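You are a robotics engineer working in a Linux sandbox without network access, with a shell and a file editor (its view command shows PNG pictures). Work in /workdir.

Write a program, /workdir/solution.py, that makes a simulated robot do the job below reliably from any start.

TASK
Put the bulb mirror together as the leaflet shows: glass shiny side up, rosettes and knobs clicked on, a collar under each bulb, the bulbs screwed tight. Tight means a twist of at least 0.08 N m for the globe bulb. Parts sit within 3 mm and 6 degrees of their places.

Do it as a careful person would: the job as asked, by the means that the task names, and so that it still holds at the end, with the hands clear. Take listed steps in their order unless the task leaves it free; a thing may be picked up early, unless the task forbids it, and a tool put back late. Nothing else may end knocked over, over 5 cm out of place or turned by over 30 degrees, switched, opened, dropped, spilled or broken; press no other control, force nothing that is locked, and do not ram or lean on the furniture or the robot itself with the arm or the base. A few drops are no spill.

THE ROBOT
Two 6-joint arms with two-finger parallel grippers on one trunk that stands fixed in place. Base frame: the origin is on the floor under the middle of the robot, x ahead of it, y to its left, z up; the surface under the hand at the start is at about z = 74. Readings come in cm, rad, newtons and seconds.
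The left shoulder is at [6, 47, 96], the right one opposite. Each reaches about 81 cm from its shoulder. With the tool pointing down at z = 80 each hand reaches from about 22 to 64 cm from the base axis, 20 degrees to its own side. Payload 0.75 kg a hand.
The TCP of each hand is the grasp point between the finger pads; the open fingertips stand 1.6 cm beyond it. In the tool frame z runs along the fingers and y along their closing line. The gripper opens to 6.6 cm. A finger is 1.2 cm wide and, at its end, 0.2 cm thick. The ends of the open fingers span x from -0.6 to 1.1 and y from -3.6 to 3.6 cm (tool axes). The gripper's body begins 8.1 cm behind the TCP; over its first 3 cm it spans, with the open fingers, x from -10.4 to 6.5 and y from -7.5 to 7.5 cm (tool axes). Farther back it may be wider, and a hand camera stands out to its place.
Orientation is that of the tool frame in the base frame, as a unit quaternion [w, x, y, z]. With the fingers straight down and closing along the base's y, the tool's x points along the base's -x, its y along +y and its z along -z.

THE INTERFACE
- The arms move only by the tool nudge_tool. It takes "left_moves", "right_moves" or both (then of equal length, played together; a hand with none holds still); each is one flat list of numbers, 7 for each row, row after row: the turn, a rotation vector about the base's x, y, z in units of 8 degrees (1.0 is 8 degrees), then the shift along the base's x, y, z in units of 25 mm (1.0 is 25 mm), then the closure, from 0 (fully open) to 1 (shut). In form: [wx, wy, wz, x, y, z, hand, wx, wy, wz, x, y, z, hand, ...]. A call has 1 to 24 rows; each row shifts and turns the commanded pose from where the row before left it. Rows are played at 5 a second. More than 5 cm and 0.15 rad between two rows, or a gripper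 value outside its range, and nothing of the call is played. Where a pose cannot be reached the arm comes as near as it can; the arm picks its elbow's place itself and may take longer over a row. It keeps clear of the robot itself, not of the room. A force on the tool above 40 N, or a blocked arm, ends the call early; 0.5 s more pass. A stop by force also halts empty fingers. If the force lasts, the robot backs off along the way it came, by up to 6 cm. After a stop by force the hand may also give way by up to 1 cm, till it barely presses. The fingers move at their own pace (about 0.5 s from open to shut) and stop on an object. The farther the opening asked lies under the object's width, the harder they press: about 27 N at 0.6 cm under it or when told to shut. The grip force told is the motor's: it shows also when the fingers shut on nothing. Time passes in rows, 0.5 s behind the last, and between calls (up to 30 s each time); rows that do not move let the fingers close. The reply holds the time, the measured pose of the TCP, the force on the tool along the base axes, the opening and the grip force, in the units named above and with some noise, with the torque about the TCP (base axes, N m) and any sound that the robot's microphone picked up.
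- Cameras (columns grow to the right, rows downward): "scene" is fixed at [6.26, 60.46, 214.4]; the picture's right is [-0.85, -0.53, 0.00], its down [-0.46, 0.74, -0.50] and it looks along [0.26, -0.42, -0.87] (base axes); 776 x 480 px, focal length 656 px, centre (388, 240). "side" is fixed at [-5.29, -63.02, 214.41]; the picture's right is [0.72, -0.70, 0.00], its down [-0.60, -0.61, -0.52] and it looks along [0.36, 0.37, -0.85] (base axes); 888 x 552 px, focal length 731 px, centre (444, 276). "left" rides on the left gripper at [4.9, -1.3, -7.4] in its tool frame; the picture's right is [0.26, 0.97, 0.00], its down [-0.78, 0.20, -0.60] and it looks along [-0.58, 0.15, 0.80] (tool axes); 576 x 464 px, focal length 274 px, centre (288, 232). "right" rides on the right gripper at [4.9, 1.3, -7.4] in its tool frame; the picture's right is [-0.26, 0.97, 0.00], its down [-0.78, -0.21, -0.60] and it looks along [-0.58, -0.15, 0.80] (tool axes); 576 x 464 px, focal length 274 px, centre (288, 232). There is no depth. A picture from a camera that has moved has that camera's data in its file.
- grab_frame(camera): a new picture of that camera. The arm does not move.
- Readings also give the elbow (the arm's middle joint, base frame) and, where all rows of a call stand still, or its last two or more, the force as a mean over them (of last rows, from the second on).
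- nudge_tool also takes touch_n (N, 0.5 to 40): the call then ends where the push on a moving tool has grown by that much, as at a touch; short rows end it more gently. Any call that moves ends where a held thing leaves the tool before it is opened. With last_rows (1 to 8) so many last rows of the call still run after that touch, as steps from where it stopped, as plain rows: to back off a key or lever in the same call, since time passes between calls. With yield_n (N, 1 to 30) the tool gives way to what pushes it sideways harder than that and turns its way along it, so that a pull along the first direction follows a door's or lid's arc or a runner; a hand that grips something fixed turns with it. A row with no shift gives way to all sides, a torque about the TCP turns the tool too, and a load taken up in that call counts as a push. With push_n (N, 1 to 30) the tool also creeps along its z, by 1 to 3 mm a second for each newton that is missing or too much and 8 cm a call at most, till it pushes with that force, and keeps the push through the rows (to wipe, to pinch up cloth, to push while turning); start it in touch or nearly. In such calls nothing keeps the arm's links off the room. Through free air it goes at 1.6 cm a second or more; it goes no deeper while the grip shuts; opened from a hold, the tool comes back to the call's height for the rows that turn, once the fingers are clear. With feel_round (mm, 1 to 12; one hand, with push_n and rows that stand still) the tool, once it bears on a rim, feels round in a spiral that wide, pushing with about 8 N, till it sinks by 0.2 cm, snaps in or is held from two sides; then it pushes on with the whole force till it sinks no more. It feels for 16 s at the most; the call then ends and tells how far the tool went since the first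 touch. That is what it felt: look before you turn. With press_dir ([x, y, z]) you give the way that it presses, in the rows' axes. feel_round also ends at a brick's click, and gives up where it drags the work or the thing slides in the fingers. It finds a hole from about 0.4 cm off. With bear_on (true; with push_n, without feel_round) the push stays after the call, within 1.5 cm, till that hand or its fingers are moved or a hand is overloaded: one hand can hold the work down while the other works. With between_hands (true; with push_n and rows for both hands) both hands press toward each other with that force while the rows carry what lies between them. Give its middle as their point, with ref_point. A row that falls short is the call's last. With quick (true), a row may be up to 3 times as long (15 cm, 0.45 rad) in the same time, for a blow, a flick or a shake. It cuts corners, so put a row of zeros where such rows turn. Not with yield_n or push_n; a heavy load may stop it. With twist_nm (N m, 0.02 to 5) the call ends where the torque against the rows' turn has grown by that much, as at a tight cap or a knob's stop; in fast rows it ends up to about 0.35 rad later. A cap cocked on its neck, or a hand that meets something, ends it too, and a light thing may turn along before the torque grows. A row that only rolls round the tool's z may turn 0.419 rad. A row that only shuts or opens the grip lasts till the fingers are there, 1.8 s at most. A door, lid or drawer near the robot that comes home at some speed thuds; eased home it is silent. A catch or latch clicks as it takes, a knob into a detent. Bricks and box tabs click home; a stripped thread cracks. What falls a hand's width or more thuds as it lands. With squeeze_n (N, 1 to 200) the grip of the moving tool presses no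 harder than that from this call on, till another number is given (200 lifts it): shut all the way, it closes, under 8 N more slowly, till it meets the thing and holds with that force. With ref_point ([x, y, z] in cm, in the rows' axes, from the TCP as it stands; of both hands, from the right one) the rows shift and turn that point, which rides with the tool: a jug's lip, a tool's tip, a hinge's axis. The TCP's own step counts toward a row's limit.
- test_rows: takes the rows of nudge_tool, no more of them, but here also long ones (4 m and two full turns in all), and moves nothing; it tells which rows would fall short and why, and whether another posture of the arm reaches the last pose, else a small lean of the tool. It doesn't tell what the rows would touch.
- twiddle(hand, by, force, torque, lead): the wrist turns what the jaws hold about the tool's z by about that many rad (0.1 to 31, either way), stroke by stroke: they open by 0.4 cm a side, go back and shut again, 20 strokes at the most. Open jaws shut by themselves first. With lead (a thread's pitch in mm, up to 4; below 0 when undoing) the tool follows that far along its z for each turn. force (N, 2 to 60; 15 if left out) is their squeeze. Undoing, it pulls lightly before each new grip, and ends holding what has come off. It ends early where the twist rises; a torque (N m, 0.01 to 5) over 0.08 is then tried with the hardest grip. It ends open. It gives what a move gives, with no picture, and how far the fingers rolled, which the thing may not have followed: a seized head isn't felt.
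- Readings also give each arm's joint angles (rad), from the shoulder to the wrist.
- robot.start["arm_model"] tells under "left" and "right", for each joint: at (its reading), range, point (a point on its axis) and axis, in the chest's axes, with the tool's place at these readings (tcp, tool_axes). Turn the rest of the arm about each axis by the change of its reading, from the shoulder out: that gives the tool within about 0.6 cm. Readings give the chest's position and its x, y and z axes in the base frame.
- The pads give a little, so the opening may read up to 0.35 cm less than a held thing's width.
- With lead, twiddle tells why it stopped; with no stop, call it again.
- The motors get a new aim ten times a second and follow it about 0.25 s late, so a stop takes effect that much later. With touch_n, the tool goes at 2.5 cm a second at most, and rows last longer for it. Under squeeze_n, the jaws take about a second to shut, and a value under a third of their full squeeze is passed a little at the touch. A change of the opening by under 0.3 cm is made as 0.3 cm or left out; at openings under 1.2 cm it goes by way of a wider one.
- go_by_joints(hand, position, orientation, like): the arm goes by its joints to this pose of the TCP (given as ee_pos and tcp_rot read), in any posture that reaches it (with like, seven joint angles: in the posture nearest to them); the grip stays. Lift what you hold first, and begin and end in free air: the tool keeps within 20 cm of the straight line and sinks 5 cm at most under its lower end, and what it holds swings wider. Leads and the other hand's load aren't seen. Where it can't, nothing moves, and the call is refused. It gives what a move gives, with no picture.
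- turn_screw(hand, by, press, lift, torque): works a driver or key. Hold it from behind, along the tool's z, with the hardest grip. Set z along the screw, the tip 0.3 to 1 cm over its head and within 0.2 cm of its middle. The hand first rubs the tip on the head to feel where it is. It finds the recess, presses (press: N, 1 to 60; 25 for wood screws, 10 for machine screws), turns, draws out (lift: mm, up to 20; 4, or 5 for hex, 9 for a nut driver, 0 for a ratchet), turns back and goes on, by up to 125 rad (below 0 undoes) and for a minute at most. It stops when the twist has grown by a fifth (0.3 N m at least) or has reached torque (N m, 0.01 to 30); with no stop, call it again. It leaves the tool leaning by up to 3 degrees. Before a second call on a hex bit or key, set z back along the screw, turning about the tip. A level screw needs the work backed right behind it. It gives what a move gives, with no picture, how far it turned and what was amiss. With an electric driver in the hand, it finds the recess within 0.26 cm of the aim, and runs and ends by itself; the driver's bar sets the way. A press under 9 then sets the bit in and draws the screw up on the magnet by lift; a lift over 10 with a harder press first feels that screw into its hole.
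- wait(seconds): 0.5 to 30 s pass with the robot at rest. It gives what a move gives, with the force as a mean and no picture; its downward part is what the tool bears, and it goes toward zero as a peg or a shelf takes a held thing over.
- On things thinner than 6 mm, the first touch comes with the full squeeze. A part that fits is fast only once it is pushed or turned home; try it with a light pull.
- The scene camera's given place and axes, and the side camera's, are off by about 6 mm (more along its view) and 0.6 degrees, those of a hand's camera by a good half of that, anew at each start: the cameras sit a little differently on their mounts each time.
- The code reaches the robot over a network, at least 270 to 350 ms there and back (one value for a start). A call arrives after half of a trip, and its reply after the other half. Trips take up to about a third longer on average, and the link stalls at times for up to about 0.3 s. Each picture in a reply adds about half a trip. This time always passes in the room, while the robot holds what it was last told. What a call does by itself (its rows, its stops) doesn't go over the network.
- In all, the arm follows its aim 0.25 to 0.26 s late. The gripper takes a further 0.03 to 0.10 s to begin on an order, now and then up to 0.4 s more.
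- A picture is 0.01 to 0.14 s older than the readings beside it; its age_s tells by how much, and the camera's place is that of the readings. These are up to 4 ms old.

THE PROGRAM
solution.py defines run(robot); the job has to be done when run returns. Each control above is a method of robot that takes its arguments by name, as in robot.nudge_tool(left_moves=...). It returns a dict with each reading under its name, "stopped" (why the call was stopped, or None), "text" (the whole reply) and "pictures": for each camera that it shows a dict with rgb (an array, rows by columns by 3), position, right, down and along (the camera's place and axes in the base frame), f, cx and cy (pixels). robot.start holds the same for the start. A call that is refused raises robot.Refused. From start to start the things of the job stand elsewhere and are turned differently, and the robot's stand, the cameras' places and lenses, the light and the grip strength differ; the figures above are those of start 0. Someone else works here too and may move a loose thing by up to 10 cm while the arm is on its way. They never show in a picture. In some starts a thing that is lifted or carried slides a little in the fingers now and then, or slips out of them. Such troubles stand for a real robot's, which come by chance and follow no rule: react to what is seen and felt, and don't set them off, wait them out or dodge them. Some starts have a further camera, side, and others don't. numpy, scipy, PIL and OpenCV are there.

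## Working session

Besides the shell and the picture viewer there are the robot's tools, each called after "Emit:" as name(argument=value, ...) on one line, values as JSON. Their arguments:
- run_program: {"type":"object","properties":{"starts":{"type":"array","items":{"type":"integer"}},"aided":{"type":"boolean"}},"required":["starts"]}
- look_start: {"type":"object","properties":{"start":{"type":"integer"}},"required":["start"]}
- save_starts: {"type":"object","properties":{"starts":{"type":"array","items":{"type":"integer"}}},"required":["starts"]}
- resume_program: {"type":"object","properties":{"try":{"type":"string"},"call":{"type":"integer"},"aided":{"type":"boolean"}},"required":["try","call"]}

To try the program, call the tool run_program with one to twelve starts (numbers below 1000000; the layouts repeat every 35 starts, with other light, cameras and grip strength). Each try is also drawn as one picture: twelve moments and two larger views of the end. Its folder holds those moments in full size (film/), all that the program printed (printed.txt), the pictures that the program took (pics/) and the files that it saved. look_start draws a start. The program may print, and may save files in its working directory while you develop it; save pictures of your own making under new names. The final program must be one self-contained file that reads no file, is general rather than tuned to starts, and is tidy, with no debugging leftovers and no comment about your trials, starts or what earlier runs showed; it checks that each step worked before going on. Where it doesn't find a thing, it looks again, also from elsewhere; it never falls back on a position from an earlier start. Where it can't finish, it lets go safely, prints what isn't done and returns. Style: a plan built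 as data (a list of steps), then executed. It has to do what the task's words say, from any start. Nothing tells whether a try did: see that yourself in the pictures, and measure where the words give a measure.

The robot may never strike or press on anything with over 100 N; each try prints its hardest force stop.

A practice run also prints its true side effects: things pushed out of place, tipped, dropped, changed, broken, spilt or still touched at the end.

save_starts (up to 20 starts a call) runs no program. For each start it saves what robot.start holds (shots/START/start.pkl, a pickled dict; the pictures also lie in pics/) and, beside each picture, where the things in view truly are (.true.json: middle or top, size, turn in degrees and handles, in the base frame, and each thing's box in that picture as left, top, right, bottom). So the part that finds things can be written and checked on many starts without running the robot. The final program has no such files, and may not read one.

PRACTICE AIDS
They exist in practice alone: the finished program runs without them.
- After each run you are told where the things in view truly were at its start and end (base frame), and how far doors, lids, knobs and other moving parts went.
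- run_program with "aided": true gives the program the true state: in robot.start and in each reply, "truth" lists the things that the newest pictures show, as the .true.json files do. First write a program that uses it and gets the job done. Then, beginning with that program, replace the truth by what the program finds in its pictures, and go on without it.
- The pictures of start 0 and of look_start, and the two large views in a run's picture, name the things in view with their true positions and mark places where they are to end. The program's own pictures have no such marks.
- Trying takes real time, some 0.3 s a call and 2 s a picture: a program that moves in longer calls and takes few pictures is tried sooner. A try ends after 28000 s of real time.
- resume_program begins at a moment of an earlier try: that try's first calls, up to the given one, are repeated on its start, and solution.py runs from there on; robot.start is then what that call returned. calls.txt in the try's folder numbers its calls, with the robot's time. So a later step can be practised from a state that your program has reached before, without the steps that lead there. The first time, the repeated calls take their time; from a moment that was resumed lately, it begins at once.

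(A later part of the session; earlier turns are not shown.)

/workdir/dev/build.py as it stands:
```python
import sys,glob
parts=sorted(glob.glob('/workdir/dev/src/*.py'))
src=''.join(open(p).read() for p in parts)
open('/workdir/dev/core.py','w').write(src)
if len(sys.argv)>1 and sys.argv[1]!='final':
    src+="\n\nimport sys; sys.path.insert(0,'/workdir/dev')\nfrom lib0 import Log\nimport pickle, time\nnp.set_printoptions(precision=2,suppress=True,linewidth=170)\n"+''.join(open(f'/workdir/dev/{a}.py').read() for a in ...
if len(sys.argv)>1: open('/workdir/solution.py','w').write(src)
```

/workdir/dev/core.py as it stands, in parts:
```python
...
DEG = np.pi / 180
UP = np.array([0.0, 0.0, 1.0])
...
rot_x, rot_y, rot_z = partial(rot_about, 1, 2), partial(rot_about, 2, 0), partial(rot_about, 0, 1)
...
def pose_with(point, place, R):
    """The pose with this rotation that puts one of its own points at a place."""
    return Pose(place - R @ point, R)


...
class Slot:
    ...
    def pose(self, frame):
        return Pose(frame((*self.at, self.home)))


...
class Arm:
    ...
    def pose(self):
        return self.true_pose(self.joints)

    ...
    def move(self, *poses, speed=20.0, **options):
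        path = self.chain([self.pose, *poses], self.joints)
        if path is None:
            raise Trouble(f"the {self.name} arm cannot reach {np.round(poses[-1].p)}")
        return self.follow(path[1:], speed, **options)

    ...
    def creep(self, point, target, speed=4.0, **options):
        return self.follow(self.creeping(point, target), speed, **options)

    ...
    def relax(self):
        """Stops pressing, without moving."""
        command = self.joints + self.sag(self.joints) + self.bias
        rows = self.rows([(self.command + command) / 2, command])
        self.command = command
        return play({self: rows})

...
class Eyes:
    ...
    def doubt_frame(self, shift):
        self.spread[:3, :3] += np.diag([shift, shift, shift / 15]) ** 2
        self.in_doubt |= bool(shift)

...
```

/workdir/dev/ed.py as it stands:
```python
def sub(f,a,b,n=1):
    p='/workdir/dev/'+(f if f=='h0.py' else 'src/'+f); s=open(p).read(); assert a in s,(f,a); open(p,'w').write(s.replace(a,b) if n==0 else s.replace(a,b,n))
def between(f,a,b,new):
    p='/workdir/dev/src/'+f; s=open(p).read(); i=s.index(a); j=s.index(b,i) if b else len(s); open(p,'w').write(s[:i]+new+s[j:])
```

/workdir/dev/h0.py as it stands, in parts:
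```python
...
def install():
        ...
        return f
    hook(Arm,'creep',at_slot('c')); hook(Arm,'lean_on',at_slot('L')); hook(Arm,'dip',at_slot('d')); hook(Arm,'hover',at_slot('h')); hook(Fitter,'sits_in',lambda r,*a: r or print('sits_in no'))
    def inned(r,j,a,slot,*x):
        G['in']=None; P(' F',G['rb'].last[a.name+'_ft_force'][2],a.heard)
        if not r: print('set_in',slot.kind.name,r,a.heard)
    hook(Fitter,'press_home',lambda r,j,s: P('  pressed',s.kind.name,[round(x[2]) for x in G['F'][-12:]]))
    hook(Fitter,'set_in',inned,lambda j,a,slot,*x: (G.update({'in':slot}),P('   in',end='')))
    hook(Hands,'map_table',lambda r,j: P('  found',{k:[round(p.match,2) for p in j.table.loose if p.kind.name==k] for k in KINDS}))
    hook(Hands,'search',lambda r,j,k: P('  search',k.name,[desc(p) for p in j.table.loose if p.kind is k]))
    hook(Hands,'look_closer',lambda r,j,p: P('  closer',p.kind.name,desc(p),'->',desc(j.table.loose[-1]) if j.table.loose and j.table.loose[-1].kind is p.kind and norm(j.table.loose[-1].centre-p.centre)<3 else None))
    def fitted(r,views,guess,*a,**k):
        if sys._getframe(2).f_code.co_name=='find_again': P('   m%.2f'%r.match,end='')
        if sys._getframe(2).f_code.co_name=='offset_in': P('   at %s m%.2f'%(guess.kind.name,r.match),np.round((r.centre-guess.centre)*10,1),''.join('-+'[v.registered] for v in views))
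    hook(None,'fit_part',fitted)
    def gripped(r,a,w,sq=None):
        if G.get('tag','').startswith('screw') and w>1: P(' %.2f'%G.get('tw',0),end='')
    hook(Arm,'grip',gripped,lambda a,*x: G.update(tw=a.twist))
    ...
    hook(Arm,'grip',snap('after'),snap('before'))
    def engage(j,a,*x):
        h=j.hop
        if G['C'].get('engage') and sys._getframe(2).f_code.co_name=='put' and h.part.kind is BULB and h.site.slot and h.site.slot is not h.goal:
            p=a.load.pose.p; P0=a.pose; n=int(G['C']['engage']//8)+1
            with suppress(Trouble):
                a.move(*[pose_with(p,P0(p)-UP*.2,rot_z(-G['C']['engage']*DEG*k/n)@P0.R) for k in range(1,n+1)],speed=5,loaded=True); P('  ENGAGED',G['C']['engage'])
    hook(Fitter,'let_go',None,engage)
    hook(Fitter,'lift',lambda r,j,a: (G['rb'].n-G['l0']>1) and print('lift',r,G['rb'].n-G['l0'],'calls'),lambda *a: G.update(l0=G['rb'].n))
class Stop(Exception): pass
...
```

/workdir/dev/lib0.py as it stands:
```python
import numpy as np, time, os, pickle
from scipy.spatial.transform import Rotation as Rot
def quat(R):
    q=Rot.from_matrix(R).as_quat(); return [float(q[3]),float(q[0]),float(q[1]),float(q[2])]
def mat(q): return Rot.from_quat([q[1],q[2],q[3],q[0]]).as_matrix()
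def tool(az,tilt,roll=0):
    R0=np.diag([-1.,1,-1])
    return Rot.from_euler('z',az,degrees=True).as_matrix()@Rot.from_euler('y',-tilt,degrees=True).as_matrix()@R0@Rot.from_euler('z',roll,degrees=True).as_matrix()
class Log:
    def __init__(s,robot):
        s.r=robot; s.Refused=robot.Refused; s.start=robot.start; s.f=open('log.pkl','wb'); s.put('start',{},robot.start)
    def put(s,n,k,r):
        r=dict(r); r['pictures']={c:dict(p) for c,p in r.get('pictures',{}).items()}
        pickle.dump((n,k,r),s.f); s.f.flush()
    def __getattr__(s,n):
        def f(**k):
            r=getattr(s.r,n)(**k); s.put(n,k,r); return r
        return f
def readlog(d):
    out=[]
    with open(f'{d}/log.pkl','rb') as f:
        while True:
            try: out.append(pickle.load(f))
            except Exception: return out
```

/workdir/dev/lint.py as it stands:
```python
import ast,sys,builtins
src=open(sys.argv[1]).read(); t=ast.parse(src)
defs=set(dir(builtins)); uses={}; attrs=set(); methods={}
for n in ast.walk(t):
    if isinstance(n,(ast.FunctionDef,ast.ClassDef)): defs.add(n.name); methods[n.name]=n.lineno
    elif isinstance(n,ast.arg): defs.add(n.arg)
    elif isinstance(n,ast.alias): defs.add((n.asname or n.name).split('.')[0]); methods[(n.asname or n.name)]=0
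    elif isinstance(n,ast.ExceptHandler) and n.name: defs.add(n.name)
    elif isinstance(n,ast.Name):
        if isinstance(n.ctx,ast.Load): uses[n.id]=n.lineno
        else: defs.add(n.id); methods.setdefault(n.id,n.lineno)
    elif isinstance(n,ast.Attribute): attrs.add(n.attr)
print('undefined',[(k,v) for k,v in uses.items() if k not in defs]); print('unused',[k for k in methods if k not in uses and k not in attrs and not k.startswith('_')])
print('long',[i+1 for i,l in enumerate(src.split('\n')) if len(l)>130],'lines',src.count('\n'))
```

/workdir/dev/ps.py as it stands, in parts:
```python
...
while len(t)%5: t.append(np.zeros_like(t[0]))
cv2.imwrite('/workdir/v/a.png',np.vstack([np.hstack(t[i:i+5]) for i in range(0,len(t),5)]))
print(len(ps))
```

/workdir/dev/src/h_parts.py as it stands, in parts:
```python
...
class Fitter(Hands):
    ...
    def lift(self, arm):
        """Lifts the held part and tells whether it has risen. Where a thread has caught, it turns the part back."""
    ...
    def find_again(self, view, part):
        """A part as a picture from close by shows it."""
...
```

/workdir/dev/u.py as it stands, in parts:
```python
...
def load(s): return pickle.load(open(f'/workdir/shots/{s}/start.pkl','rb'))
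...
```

Emit:
run_program(starts=[256,81,185,195,763], aided=true)

```text
start 256: the program ran to its end; ended at 677 s after 324 calls; force stops 0; side effects: none; picture: runs/051_start256/film.png
truly, at the start (base frame, cm): bulb mirror frame middle [55.0, 4.3, 76.8], turned -90.0 degrees; square looking glass middle [60.5, 36.3, 76.8], turned -90.0 degrees; bulb collar middle [48.7, -22.4, 75.9], turned 91.0 degrees; bulb collar middle [50.0, -28.1, 75.9], turned -88.0 degrees; bulb collar middle [50.3, -34.7, 75.9], turned -88.0 degrees; bulb collar middle [42.8, -21.8, 75.9], turned -88.0 degrees; bulb collar middle [43.0, -28.4, 75.9], turned -88.0 degrees; bulb collar middle [41.8, -34.4, 75.9], turned 6.0 degrees; globe bulb middle [64.3, -31.5, 77.1], turned 129.0 degrees; globe bulb middle [73.5, -20.9, 75.7], turned 162.0 degrees; globe bulb middle [77.2, -31.8, 75.7], turned -44.0 degrees; globe bulb middle [58.8, -21.2, 78.6], turned -88.0 degrees; globe bulb middle [59.0, -27.8, 78.6], turned -88.0 degrees; globe bulb middle [59.3, -34.4, 78.6], turned -88.0 degrees; corner rosette middle [46.1, 44.8, 75.5], turned -9.0 degrees; corner rosette middle [47.4, 38.9, 75.5], turned -90.0 degrees
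truly, at the end (base frame, cm): bulb mirror frame middle [53.3, 3.5, 76.8], turned -96.0 degrees; square looking glass middle [60.5, 36.3, 76.8], turned -90.0 degrees; bulb collar middle [48.7, -22.4, 75.9], turned 91.0 degrees; bulb collar middle [50.0, -28.1, 75.9], turned -88.0 degrees; bulb collar middle [50.3, -34.7, 75.9], turned -88.0 degrees; bulb collar middle [42.8, -21.8, 75.9], turned -88.0 degrees; bulb collar middle [43.0, -28.4, 75.9], turned -88.0 degrees; bulb collar middle [41.8, -34.4, 75.9], turned 6.0 degrees; globe bulb middle [64.3, -31.5, 77.1], turned 129.0 degrees; globe bulb middle [73.5, -20.9, 75.7], turned 162.0 degrees; globe bulb middle [77.2, -31.8, 75.7], turned -44.0 degrees; globe bulb middle [62.8, -12.4, 82.2], turned -27.0 degrees; globe bulb middle [57.4, 17.9, 82.2], turned -60.0 degrees; globe bulb middle [65.8, 17.1, 82.2], turned -88.0 degrees; corner rosette middle [46.1, 44.8, 75.5], turned -9.0 degrees; corner rosette middle [47.4, 38.9, 75.5], turned -90.0 degrees
@324 left [] cpu 97

start 81: the program ran to its end; ended at 444 s after 211 calls; force stops 0; side effects: none; picture: runs/051_start81/film.png
truly, at the start (base frame, cm): bulb mirror frame middle [55.0, 4.3, 76.8], turned -90.0 degrees; square looking glass middle [60.5, 36.3, 76.8], turned -90.0 degrees; bulb collar middle [48.7, -22.4, 75.9], turned 91.0 degrees; bulb collar middle [50.0, -28.1, 75.9], turned -88.0 degrees; bulb collar middle [50.3, -34.7, 75.9], turned -88.0 degrees; bulb collar middle [42.8, -21.8, 75.9], turned -88.0 degrees; bulb collar middle [43.0, -28.4, 75.9], turned -88.0 degrees; bulb collar middle [41.8, -34.4, 75.9], turned 6.0 degrees; globe bulb middle [64.3, -31.5, 77.1], turned 129.0 degrees; globe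 bulb middle [73.5, -20.9, 75.7], turned 162.0 degrees; globe bulb middle [77.2, -31.8, 75.7], turned -44.0 degrees; globe bulb middle [58.8, -21.2, 78.6], turned -88.0 degrees; globe bulb middle [59.0, -27.8, 78.6], turned -88.0 degrees; globe bulb middle [59.3, -34.4, 78.6], turned -88.0 degrees; corner rosette middle [46.1, 44.8, 75.5], turned -9.0 degrees; corner rosette middle [47.4, 38.9, 75.5], turned -90.0 degrees
truly, at the end (base frame, cm): bulb mirror frame middle [53.3, 3.6, 76.8], turned -96.0 degrees; square looking glass middle [60.5, 36.3, 76.8], turned -90.0 degrees; bulb collar middle [48.7, -22.4, 75.9], turned 91.0 degrees; bulb collar middle [50.0, -28.1, 75.9], turned -88.0 degrees; bulb collar middle [50.3, -34.7, 75.9], turned -88.0 degrees; bulb collar middle [42.8, -21.8, 75.9], turned -88.0 degrees; bulb collar middle [43.0, -28.4, 75.9], turned -88.0 degrees; bulb collar middle [41.8, -34.4, 75.9], turned 6.0 degrees; globe bulb middle [64.3, -31.5, 77.1], turned 129.0 degrees; globe bulb middle [73.5, -20.9, 75.7], turned 162.0 degrees; globe bulb middle [77.2, -31.8, 75.7], turned -44.0 degrees; globe bulb middle [62.8, -12.2, 82.2], turned -29.0 degrees; globe bulb middle [57.3, 18.1, 82.2], turned 102.0 degrees; globe bulb middle [65.8, 17.2, 82.2], turned -131.0 degrees; corner rosette middle [46.1, 44.8, 75.5], turned -9.0 degrees; corner rosette middle [47.4, 38.9, 75.5], turned -90.0 degrees
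@193 lift True 4 calls
@211 left [] cpu 61

start 185: the program ran to its end; ended at 432 s after 215 calls; force stops 0; side effects: none; picture: runs/051_start185/film.png
truly, at the start (base frame, cm): bulb mirror frame middle [45.0, 4.3, 76.8], turned -90.0 degrees; square looking glass middle [50.5, 36.3, 76.8], turned -90.0 degrees; bulb collar middle [40.4, -20.7, 75.9], turned -91.0 degrees; bulb collar middle [42.2, -27.0, 75.9], turned 35.0 degrees; bulb collar middle [40.2, -33.9, 75.9], turned -91.0 degrees; bulb collar middle [30.0, -18.7, 75.9], turned -8.0 degrees; bulb collar middle [33.3, -27.3, 75.9], turned -91.0 degrees; bulb collar middle [34.4, -38.0, 75.7], turned 168.0 degrees; globe bulb middle [65.5, -22.4, 75.7], turned -131.0 degrees; globe bulb middle [68.2, -32.8, 75.7], turned -48.0 degrees; globe bulb middle [53.4, -42.5, 75.7], turned 172.0 degrees; globe bulb middle [48.2, -17.8, 76.5], turned 3.0 degrees; globe bulb middle [49.3, -27.4, 78.6], turned -91.0 degrees; globe bulb middle [45.8, -38.3, 76.3], turned -119.0 degrees; corner rosette middle [37.4, 44.2, 75.5], turned -90.0 degrees; corner rosette middle [37.4, 38.9, 75.5], turned -90.0 degrees
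truly, at the end (base frame, cm): bulb mirror frame middle [43.5, 5.6, 76.8], turned -96.0 degrees; square looking glass middle [50.5, 36.3, 76.8], turned -90.0 degrees; bulb collar middle [40.4, -20.7, 75.9], turned -91.0 degrees; bulb collar middle [42.2, -27.0, 75.9], turned 35.0 degrees; bulb collar middle [40.2, -33.9, 75.9], turned -91.0 degrees; bulb collar middle [30.0, -18.7, 75.9], turned -8.0 degrees; bulb collar middle [33.3, -27.3, 75.9], turned -91.0 degrees; bulb collar middle [34.4, -38.0, 75.7], turned 168.0 degrees; globe bulb middle [65.5, -22.4, 75.7], turned -131.0 degrees; globe bulb middle [47.5, 20.1, 82.2], turned -163.0 degrees; globe bulb middle [53.4, -42.5, 75.7], turned 172.0 degrees; globe bulb middle [48.2, -17.8, 76.5], turned 3.0 degrees; globe bulb middle [56.0, 19.1, 82.2], turned -81.0 degrees; globe bulb middle [52.8, -10.3, 82.2], turned -150.0 degrees; corner rosette middle [37.4, 44.3, 75.5], turned -90.0 degrees; corner rosette middle [37.4, 39.0, 75.5], turned -90.0 degrees
@114 lift True 7 calls
@194 lift True 10 calls
@215 left [] cpu 71

start 195: the program ran to its end; ended at 774 s after 349 calls; force stops 0; side effects: none; picture: runs/051_start195/film.png
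truly, at the start (base frame, cm): bulb mirror frame middle [45.0, 4.3, 76.8], turned -90.0 degrees; square looking glass middle [50.5, 36.3, 76.8], turned -90.0 degrees; bulb collar middle [39.9, -18.1, 75.9], turned 135.0 degrees; bulb collar middle [41.5, -25.2, 75.9], turned 117.0 degrees; bulb collar middle [43.4, -35.6, 75.9], turned -118.0 degrees; bulb collar middle [33.4, -18.2, 75.9], turned -94.0 degrees; bulb collar middle [33.8, -27.5, 75.9], turned -90.0 degrees; bulb collar middle [29.4, -38.6, 75.6], turned 36.0 degrees; globe bulb middle [70.3, -39.0, 75.7], turned 1.0 degrees; globe bulb middle [71.5, -25.0, 75.7], turned -13.0 degrees; globe bulb middle [57.9, -24.9, 78.6], turned -99.0 degrees; globe bulb middle [49.8, -20.9, 78.6], turned -90.0 degrees; globe bulb middle [49.8, -27.5, 78.6], turned -90.0 degrees; globe bulb middle [49.8, -34.1, 78.6], turned -90.0 degrees; corner rosette middle [37.4, 44.2, 75.5], turned -90.0 degrees; corner rosette middle [37.4, 38.9, 75.5], turned -90.0 degrees
truly, at the end (base frame, cm): bulb mirror frame middle [43.2, 5.8, 76.8], turned -97.0 degrees; square looking glass middle [50.5, 36.3, 76.8], turned -90.0 degrees; bulb collar middle [39.9, -18.1, 75.9], turned 135.0 degrees; bulb collar middle [41.5, -25.2, 75.9], turned 117.0 degrees; bulb collar middle [43.4, -35.6, 75.9], turned -118.0 degrees; bulb collar middle [33.4, -18.2, 75.9], turned -94.0 degrees; bulb collar middle [33.8, -27.5, 75.9], turned -90.0 degrees; bulb collar middle [29.4, -38.6, 75.6], turned 36.0 degrees; globe bulb middle [70.3, -39.0, 75.7], turned 1.0 degrees; globe bulb middle [71.5, -25.0, 75.7], turned -13.0 degrees; globe bulb middle [55.9, 19.1, 82.2], turned 132.0 degrees; globe bulb middle [52.3, -10.2, 82.2], turned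 -45.0 degrees; globe bulb middle [35.5, -8.1, 82.2], turned 12.0 degrees; globe bulb middle [49.8, -34.1, 78.6], turned -90.0 degrees; corner rosette middle [37.4, 44.2, 75.5], turned -90.0 degrees; corner rosette middle [37.4, 38.9, 75.5], turned -90.0 degrees
@119 lift True 10 calls
@194 lift False 10 calls
@197 set the bulb at (2.5, 14.8): the bulb does not come up
@243 set the bulb at (2.5, 14.8): install.<locals>.<lambda>() takes 3 positional arguments but 4 were given
@293 set the bulb at (2.5, 14.8): install.<locals>.<lambda>() takes 3 positional arguments but 4 were given
@343 set the bulb at (2.5, 14.8): install.<locals>.<lambda>() takes 3 positional arguments but 4 were given
@349 left [25] cpu 113

start 763: the program ran to its end; ended at 473 s after 235 calls; force stops 0; side effects: none; picture: runs/051_start763/film.png
truly, at the start (base frame, cm): bulb mirror frame middle [51.6, 0.2, 76.8], turned -88.0 degrees; square looking glass middle [54.6, 31.4, 76.8], turned -92.0 degrees; bulb collar middle [44.7, -24.5, 75.9], turned -157.0 degrees; bulb collar middle [45.8, -32.5, 75.9], turned -90.0 degrees; bulb collar middle [47.3, -41.3, 75.9], turned 91.0 degrees; bulb collar middle [38.8, -25.9, 75.9], turned -90.0 degrees; bulb collar middle [38.8, -32.5, 75.9], turned -90.0 degrees; bulb collar middle [39.9, -41.6, 75.9], turned -65.0 degrees; globe bulb middle [71.5, -21.8, 75.7], turned 161.0 degrees; globe bulb middle [70.8, -29.2, 75.7], turned -130.0 degrees; globe bulb middle [68.4, -39.9, 75.7], turned -111.0 degrees; globe bulb middle [54.8, -25.9, 78.6], turned -90.0 degrees; globe bulb middle [54.8, -32.5, 78.6], turned -90.0 degrees; globe bulb middle [55.2, -49.4, 75.7], turned -160.0 degrees; corner rosette middle [37.7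, 40.4, 75.5], turned 175.0 degrees; corner rosette middle [42.4, 39.9, 75.5], turned -98.0 degrees
truly, at the end (base frame, cm): bulb mirror frame middle [50.3, 1.4, 76.8], turned -86.0 degrees; square looking glass middle [54.6, 31.4, 76.8], turned -92.0 degrees; bulb collar middle [44.7, -24.5, 75.9], turned -157.0 degrees; bulb collar middle [45.8, -32.5, 75.9], turned -90.0 degrees; bulb collar middle [47.3, -41.3, 75.9], turned 91.0 degrees; bulb collar middle [38.8, -25.9, 75.9], turned -90.0 degrees; bulb collar middle [38.8, -32.5, 75.9], turned -90.0 degrees; bulb collar middle [39.9, -41.6, 75.9], turned -65.0 degrees; globe bulb middle [71.5, -21.8, 75.7], turned 161.0 degrees; globe bulb middle [70.8, -29.2, 75.7], turned -130.0 degrees; globe bulb middle [51.7, 16.4, 82.2], turned -115.0 degrees; globe bulb middle [62.3, -12.6, 82.2], turned -119.0 degrees; globe bulb middle [60.2, 17.0, 82.2], turned 167.0 degrees; globe bulb middle [55.2, -49.4, 75.7], turned -160.0 degrees; corner rosette middle [37.7, 40.4, 75.5], turned 175.0 degrees; corner rosette middle [42.4, 39.9, 75.5], turned -98.0 degrees
@124 lift True 4 calls
@217 lift True 4 calls
@235 left [] cpu 73
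```

```bash
cd /workdir/dev; cat > p61.py <<'E'
from ed import *
between('h_parts.py','    def lift(self, arm):','    def find_again(self, view, part):','''    def lift(self, arm):
        """Lifts the held part, a little at first, and tells whether it comes. Where a thread has caught, it turns it back."""
        point = arm.load.pose.p
        height = arm.pose(point)[2]

        def rise(by):
            arm.creep(point, arm.pose(point) * (1, 1, 0) + UP * (height + by), loaded=True)
            return arm.pose(point)[2] > height + by / 2

        for _ in range(4):
            if rise(1.3) and rise(3.0):
                return True
            self.eyes.doubt_frame(.4)
            arm.relax()
            with suppress(Trouble):
                arm.move(pose_with(point, arm.pose(point), rot_z(15 * DEG) @ arm.pose.R), speed=5, loaded=True)
        return False

''')
E
PYTHONPATH=. python3 p61.py; sed -i "s/hook(Hands,'search',lambda r,j,k:/hook(Hands,'search',lambda r,j,k,*a:/; s/(G\['rb'\].n-G\['l0'\]>1)/(G['rb'].n-G['l0']>2)/" h0.py; sed -i 's/"engage": 50/"engage": 70/' cfg.json; python3 build.py h0
```

```text
(no output)
```

Emit:
run_program(starts=[81,185,195,763], aided=true)

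```text
start 81: the program ran to its end; ended at 473 s after 223 calls; force stops 0; side effects: none; picture: runs/052_start81/film.png
truly, at the start (base frame, cm): bulb mirror frame middle [55.0, 4.3, 76.8], turned -90.0 degrees; square looking glass middle [60.5, 36.3, 76.8], turned -90.0 degrees; bulb collar middle [48.7, -22.4, 75.9], turned 91.0 degrees; bulb collar middle [50.0, -28.1, 75.9], turned -88.0 degrees; bulb collar middle [50.3, -34.7, 75.9], turned -88.0 degrees; bulb collar middle [42.8, -21.8, 75.9], turned -88.0 degrees; bulb collar middle [43.0, -28.4, 75.9], turned -88.0 degrees; bulb collar middle [41.8, -34.4, 75.9], turned 6.0 degrees; globe bulb middle [64.3, -31.5, 77.1], turned 129.0 degrees; globe bulb middle [73.5, -20.9, 75.7], turned 162.0 degrees; globe bulb middle [77.2, -31.8, 75.7], turned -44.0 degrees; globe bulb middle [58.8, -21.2, 78.6], turned -88.0 degrees; globe bulb middle [59.0, -27.8, 78.6], turned -88.0 degrees; globe bulb middle [59.3, -34.4, 78.6], turned -88.0 degrees; corner rosette middle [46.1, 44.8, 75.5], turned -9.0 degrees; corner rosette middle [47.4, 38.9, 75.5], turned -90.0 degrees
truly, at the end (base frame, cm): bulb mirror frame middle [53.7, 3.4, 76.8], turned -95.0 degrees; square looking glass middle [60.5, 36.3, 76.8], turned -90.0 degrees; bulb collar middle [48.7, -22.4, 75.9], turned 91.0 degrees; bulb collar middle [50.0, -28.1, 75.9], turned -88.0 degrees; bulb collar middle [50.3, -34.7, 75.9], turned -88.0 degrees; bulb collar middle [42.8, -21.8, 75.9], turned -88.0 degrees; bulb collar middle [43.0, -28.4, 75.9], turned -88.0 degrees; bulb collar middle [41.8, -34.4, 75.9], turned 6.0 degrees; globe bulb middle [64.3, -31.5, 77.1], turned 129.0 degrees; globe bulb middle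 [73.5, -20.9, 75.7], turned 162.0 degrees; globe bulb middle [77.2, -31.8, 75.7], turned -44.0 degrees; globe bulb middle [63.5, -12.3, 82.2], turned -28.0 degrees; globe bulb middle [57.4, 17.9, 82.2], turned -31.0 degrees; globe bulb middle [65.9, 17.2, 82.2], turned 0.0 degrees; corner rosette middle [46.1, 44.8, 75.5], turned -9.0 degrees; corner rosette middle [47.4, 38.9, 75.5], turned -90.0 degrees
@223 left [] cpu 71

start 185: the program ran to its end; ended at 436 s after 213 calls; force stops 0; side effects: none; picture: runs/052_start185/film.png
truly, at the start (base frame, cm): bulb mirror frame middle [45.0, 4.3, 76.8], turned -90.0 degrees; square looking glass middle [50.5, 36.3, 76.8], turned -90.0 degrees; bulb collar middle [40.4, -20.7, 75.9], turned -91.0 degrees; bulb collar middle [42.2, -27.0, 75.9], turned 35.0 degrees; bulb collar middle [40.2, -33.9, 75.9], turned -91.0 degrees; bulb collar middle [30.0, -18.7, 75.9], turned -8.0 degrees; bulb collar middle [33.3, -27.3, 75.9], turned -91.0 degrees; bulb collar middle [34.4, -38.0, 75.7], turned 168.0 degrees; globe bulb middle [65.5, -22.4, 75.7], turned -131.0 degrees; globe bulb middle [68.2, -32.8, 75.7], turned -48.0 degrees; globe bulb middle [53.4, -42.5, 75.7], turned 172.0 degrees; globe bulb middle [48.2, -17.8, 76.5], turned 3.0 degrees; globe bulb middle [49.3, -27.4, 78.6], turned -91.0 degrees; globe bulb middle [45.8, -38.3, 76.3], turned -119.0 degrees; corner rosette middle [37.4, 44.2, 75.5], turned -90.0 degrees; corner rosette middle [37.4, 38.9, 75.5], turned -90.0 degrees
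truly, at the end (base frame, cm): bulb mirror frame middle [44.4, 4.7, 76.8], turned -92.0 degrees; square looking glass middle [50.5, 36.3, 76.8], turned -90.0 degrees; bulb collar middle [40.4, -20.7, 75.9], turned -91.0 degrees; bulb collar middle [42.2, -27.0, 75.9], turned 35.0 degrees; bulb collar middle [40.2, -33.9, 75.9], turned -91.0 degrees; bulb collar middle [30.0, -18.7, 75.9], turned -8.0 degrees; bulb collar middle [33.3, -27.3, 75.9], turned -91.0 degrees; bulb collar middle [34.4, -38.0, 75.7], turned 168.0 degrees; globe bulb middle [65.5, -22.4, 75.7], turned -131.0 degrees; globe bulb middle [47.5, 19.4, 82.2], turned 121.0 degrees; globe bulb middle [53.4, -42.5, 75.7], turned 172.0 degrees; globe bulb middle [48.2, -17.8, 76.5], turned 3.0 degrees; globe bulb middle [56.0, 19.1, 82.2], turned -81.0 degrees; globe bulb middle [54.8, -10.5, 82.2], turned -148.0 degrees; corner rosette middle [37.4, 44.2, 75.5], turned -90.0 degrees; corner rosette middle [37.4, 38.9, 75.5], turned -90.0 degrees
@115 lift True 8 calls
@195 lift True 8 calls
@213 left [] cpu 79

start 195: the program ran to its end; ended at 763 s after 347 calls; force stops 0; side effects: none; picture: runs/052_start195/film.png
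truly, at the start (base frame, cm): bulb mirror frame middle [45.0, 4.3, 76.8], turned -90.0 degrees; square looking glass middle [50.5, 36.3, 76.8], turned -90.0 degrees; bulb collar middle [39.9, -18.1, 75.9], turned 135.0 degrees; bulb collar middle [41.5, -25.2, 75.9], turned 117.0 degrees; bulb collar middle [43.4, -35.6, 75.9], turned -118.0 degrees; bulb collar middle [33.4, -18.2, 75.9], turned -94.0 degrees; bulb collar middle [33.8, -27.5, 75.9], turned -90.0 degrees; bulb collar middle [29.4, -38.6, 75.6], turned 36.0 degrees; globe bulb middle [70.3, -39.0, 75.7], turned 1.0 degrees; globe bulb middle [71.5, -25.0, 75.7], turned -13.0 degrees; globe bulb middle [57.9, -24.9, 78.6], turned -99.0 degrees; globe bulb middle [49.8, -20.9, 78.6], turned -90.0 degrees; globe bulb middle [49.8, -27.5, 78.6], turned -90.0 degrees; globe bulb middle [49.8, -34.1, 78.6], turned -90.0 degrees; corner rosette middle [37.4, 44.2, 75.5], turned -90.0 degrees; corner rosette middle [37.4, 38.9, 75.5], turned -90.0 degrees
truly, at the end (base frame, cm): bulb mirror frame middle [43.8, 5.3, 76.8], turned -95.0 degrees; square looking glass middle [50.5, 36.3, 76.8], turned -90.0 degrees; bulb collar middle [39.9, -18.1, 75.9], turned 135.0 degrees; bulb collar middle [41.5, -25.2, 75.9], turned 117.0 degrees; bulb collar middle [43.4, -35.6, 75.9], turned -118.0 degrees; bulb collar middle [33.4, -18.2, 75.9], turned -94.0 degrees; bulb collar middle [33.8, -27.5, 75.9], turned -90.0 degrees; bulb collar middle [29.4, -38.6, 75.6], turned 36.0 degrees; globe bulb middle [70.3, -39.0, 75.7], turned 1.0 degrees; globe bulb middle [71.5, -25.0, 75.7], turned -13.0 degrees; globe bulb middle [56.0, 19.1, 82.2], turned -148.0 degrees; globe bulb middle [53.5, -10.4, 82.2],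 turned -13.0 degrees; globe bulb middle [47.6, 19.8, 82.2], turned 81.0 degrees; globe bulb middle [49.8, -34.1, 78.6], turned -90.0 degrees; corner rosette middle [37.4, 44.2, 75.5], turned -90.0 degrees; corner rosette middle [37.4, 38.9, 75.5], turned -90.0 degrees
@118 lift False 11 calls
@121 set the bulb at (11.0, 14.8): the bulb does not come up
@193 lift True 8 calls
@273 lift False 12 calls
@276 set the bulb at (2.5, 14.8): the bulb does not come up
@329 lift True 5 calls
@347 left [] cpu 124

start 763: the program ran to its end; ended at 485 s after 240 calls; force stops 0; side effects: none; picture: runs/052_start763/film.png
truly, at the start (base frame, cm): bulb mirror frame middle [51.6, 0.2, 76.8], turned -88.0 degrees; square looking glass middle [54.6, 31.4, 76.8], turned -92.0 degrees; bulb collar middle [44.7, -24.5, 75.9], turned -157.0 degrees; bulb collar middle [45.8, -32.5, 75.9], turned -90.0 degrees; bulb collar middle [47.3, -41.3, 75.9], turned 91.0 degrees; bulb collar middle [38.8, -25.9, 75.9], turned -90.0 degrees; bulb collar middle [38.8, -32.5, 75.9], turned -90.0 degrees; bulb collar middle [39.9, -41.6, 75.9], turned -65.0 degrees; globe bulb middle [71.5, -21.8, 75.7], turned 161.0 degrees; globe bulb middle [70.8, -29.2, 75.7], turned -130.0 degrees; globe bulb middle [68.4, -39.9, 75.7], turned -111.0 degrees; globe bulb middle [54.8, -25.9, 78.6], turned -90.0 degrees; globe bulb middle [54.8, -32.5, 78.6], turned -90.0 degrees; globe bulb middle [55.2, -49.4, 75.7], turned -160.0 degrees; corner rosette middle [37.7, 40.4, 75.5], turned 175.0 degrees; corner rosette middle [42.4, 39.9, 75.5], turned -98.0 degrees
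truly, at the end (base frame, cm): bulb mirror frame middle [51.2, 0.6, 76.8], turned -87.0 degrees; square looking glass middle [54.6, 31.4, 76.8], turned -92.0 degrees; bulb collar middle [44.7, -24.5, 75.9], turned -157.0 degrees; bulb collar middle [45.8, -32.5, 75.9], turned -90.0 degrees; bulb collar middle [47.3, -41.3, 75.9], turned 91.0 degrees; bulb collar middle [38.8, -25.9, 75.9], turned -90.0 degrees; bulb collar middle [38.8, -32.5, 75.9], turned -90.0 degrees; bulb collar middle [39.9, -41.6, 75.9], turned -65.0 degrees; globe bulb middle [71.5, -21.8, 75.7], turned 161.0 degrees; globe bulb middle [70.8, -29.2, 75.7], turned -130.0 degrees; globe bulb middle [53.0, 15.5, 82.2], turned -95.0 degrees; globe bulb middle [62.9, -13.7, 82.2], turned -119.0 degrees; globe bulb middle [61.5, 15.9, 82.2], turned 175.0 degrees; globe bulb middle [55.2, -49.4, 75.7], turned -160.0 degrees; corner rosette middle [37.7, 40.4, 75.5], turned 175.0 degrees; corner rosette middle [42.4, 39.9, 75.5], turned -98.0 degrees
@125 lift True 5 calls
@221 lift True 5 calls
@240 left [] cpu 81
```

```bash
cd /workdir/dev; python3 build.py final; python3 lint.py ../solution.py; cp ../solution.py final_v3.py; cp -r src src_bak10
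```

```text
undefined []
unused ['run']
long [] lines 2712
```

Emit:
save_starts(starts=[770,771,772,773,774,775,776,777,778,779,780,781,782,783,784,785,786,787,788,789])

```text
shots/770: start.pkl, pics/000_scene.true.json, pics/000_right.true.json, pics/000_left.true.json, pics/000_side.true.json
shots/771: start.pkl, pics/000_scene.true.json, pics/000_right.true.json, pics/000_left.true.json, pics/000_side.true.json
shots/772: start.pkl, pics/000_scene.true.json, pics/000_right.true.json, pics/000_left.true.json, pics/000_side.true.json
shots/773: start.pkl, pics/000_scene.true.json, pics/000_right.true.json, pics/000_left.true.json, pics/000_side.true.json
shots/774: start.pkl, pics/000_scene.true.json, pics/000_right.true.json, pics/000_left.true.json, pics/000_side.true.json
shots/775: start.pkl, pics/000_scene.true.json, pics/000_right.true.json, pics/000_left.true.json, pics/000_side.true.json
shots/776: start.pkl, pics/000_scene.true.json, pics/000_right.true.json, pics/000_left.true.json, pics/000_side.true.json
shots/777: start.pkl, pics/000_scene.true.json, pics/000_right.true.json, pics/000_left.true.json, pics/000_side.true.json
shots/778: start.pkl, pics/000_scene.true.json, pics/000_right.true.json, pics/000_left.true.json, pics/000_side.true.json
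shots/779: start.pkl, pics/000_scene.true.json, pics/000_right.true.json, pics/000_left.true.json, pics/000_side.true.json
shots/780: start.pkl, pics/000_scene.true.json, pics/000_right.true.json, pics/000_left.true.json, pics/000_side.true.json
shots/781: start.pkl, pics/000_scene.true.json, pics/000_right.true.json, pics/000_left.true.json, pics/000_side.true.json
shots/782: start.pkl, pics/000_scene.true.json, pics/000_right.true.json, pics/000_left.true.json, pics/000_side.true.json
shots/783: start.pkl, pics/000_scene.true.json, pics/000_right.true.json, pics/000_left.true.json, pics/000_side.true.json
shots/784: start.pkl, pics/000_scene.true.json, pics/000_right.true.json, pics/000_left.true.json, pics/000_side.true.json
shots/785: start.pkl, pics/000_scene.true.json, pics/000_right.true.json, pics/000_left.true.json, pics/000_side.true.json
shots/786: start.pkl, pics/000_scene.true.json, pics/000_right.true.json, pics/000_left.true.json, pics/000_side.true.json
shots/787: start.pkl, pics/000_scene.true.json, pics/000_right.true.json, pics/000_left.true.json, pics/000_side.true.json
shots/788: start.pkl, pics/000_scene.true.json, pics/000_right.true.json, pics/000_left.true.json, pics/000_side.true.json
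shots/789: start.pkl, pics/000_scene.true.json, pics/000_right.true.json, pics/000_left.true.json, pics/000_side.true.json
```

Emit:
save_starts(starts=[790,791,792,793,794,795,796,797,798,799,800,801,802,803,804,805,806,807,808,809])

```text
shots/790: start.pkl, pics/000_scene.true.json, pics/000_right.true.json, pics/000_left.true.json, pics/000_side.true.json
shots/791: start.pkl, pics/000_scene.true.json, pics/000_right.true.json, pics/000_left.true.json, pics/000_side.true.json
shots/792: start.pkl, pics/000_scene.true.json, pics/000_right.true.json, pics/000_left.true.json, pics/000_side.true.json
shots/793: start.pkl, pics/000_scene.true.json, pics/000_right.true.json, pics/000_left.true.json, pics/000_side.true.json
shots/794: start.pkl, pics/000_scene.true.json, pics/000_right.true.json, pics/000_left.true.json, pics/000_side.true.json
shots/795: start.pkl, pics/000_scene.true.json, pics/000_right.true.json, pics/000_left.true.json, pics/000_side.true.json
shots/796: start.pkl, pics/000_scene.true.json, pics/000_right.true.json, pics/000_left.true.json, pics/000_side.true.json
shots/797: start.pkl, pics/000_scene.true.json, pics/000_right.true.json, pics/000_left.true.json, pics/000_side.true.json
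shots/798: start.pkl, pics/000_scene.true.json, pics/000_right.true.json, pics/000_left.true.json, pics/000_side.true.json
shots/799: start.pkl, pics/000_scene.true.json, pics/000_right.true.json, pics/000_left.true.json, pics/000_side.true.json
shots/800: start.pkl, pics/000_scene.true.json, pics/000_right.true.json, pics/000_left.true.json, pics/000_side.true.json
shots/801: start.pkl, pics/000_scene.true.json, pics/000_right.true.json, pics/000_left.true.json, pics/000_side.true.json
shots/802: start.pkl, pics/000_scene.true.json, pics/000_right.true.json, pics/000_left.true.json, pics/000_side.true.json
shots/803: start.pkl, pics/000_scene.true.json, pics/000_right.true.json, pics/000_left.true.json, pics/000_side.true.json
shots/804: start.pkl, pics/000_scene.true.json, pics/000_right.true.json, pics/000_left.true.json, pics/000_side.true.json
shots/805: start.pkl, pics/000_scene.true.json, pics/000_right.true.json, pics/000_left.true.json, pics/000_side.true.json
shots/806: start.pkl, pics/000_scene.true.json, pics/000_right.true.json, pics/000_left.true.json, pics/000_side.true.json
shots/807: start.pkl, pics/000_scene.true.json, pics/000_right.true.json, pics/000_left.true.json, pics/000_side.true.json
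shots/808: start.pkl, pics/000_scene.true.json, pics/000_right.true.json, pics/000_left.true.json, pics/000_side.true.json
shots/809: start.pkl, pics/000_scene.true.json, pics/000_right.true.json, pics/000_left.true.json, pics/000_side.true.json
```

```bash
cd /workdir/dev; cat > q77.py <<'E'
from vv import *
T=[]
for s in range(770,810):
    ims=[cv2.imread(f'/workdir/shots/{s}/pics/000_{c}.png') for c in ('left','right')]
    im=np.hstack([cv2.resize(i,(160,129),interpolation=cv2.INTER_AREA) for i in ims]); cv2.putText(im,'%d L%d %d %d'%(s,s%35,ims[0].mean(),ims[1].mean()),(3,124),0,.55,(0,255,0),2); T.append(im)
cv2.imwrite('/workdir/v/a.png',np.vstack([np.hstack(T[i:i+5]) for i in range(0,40,5)]))
E
python3 q77.py
```

```text
(no output)
```

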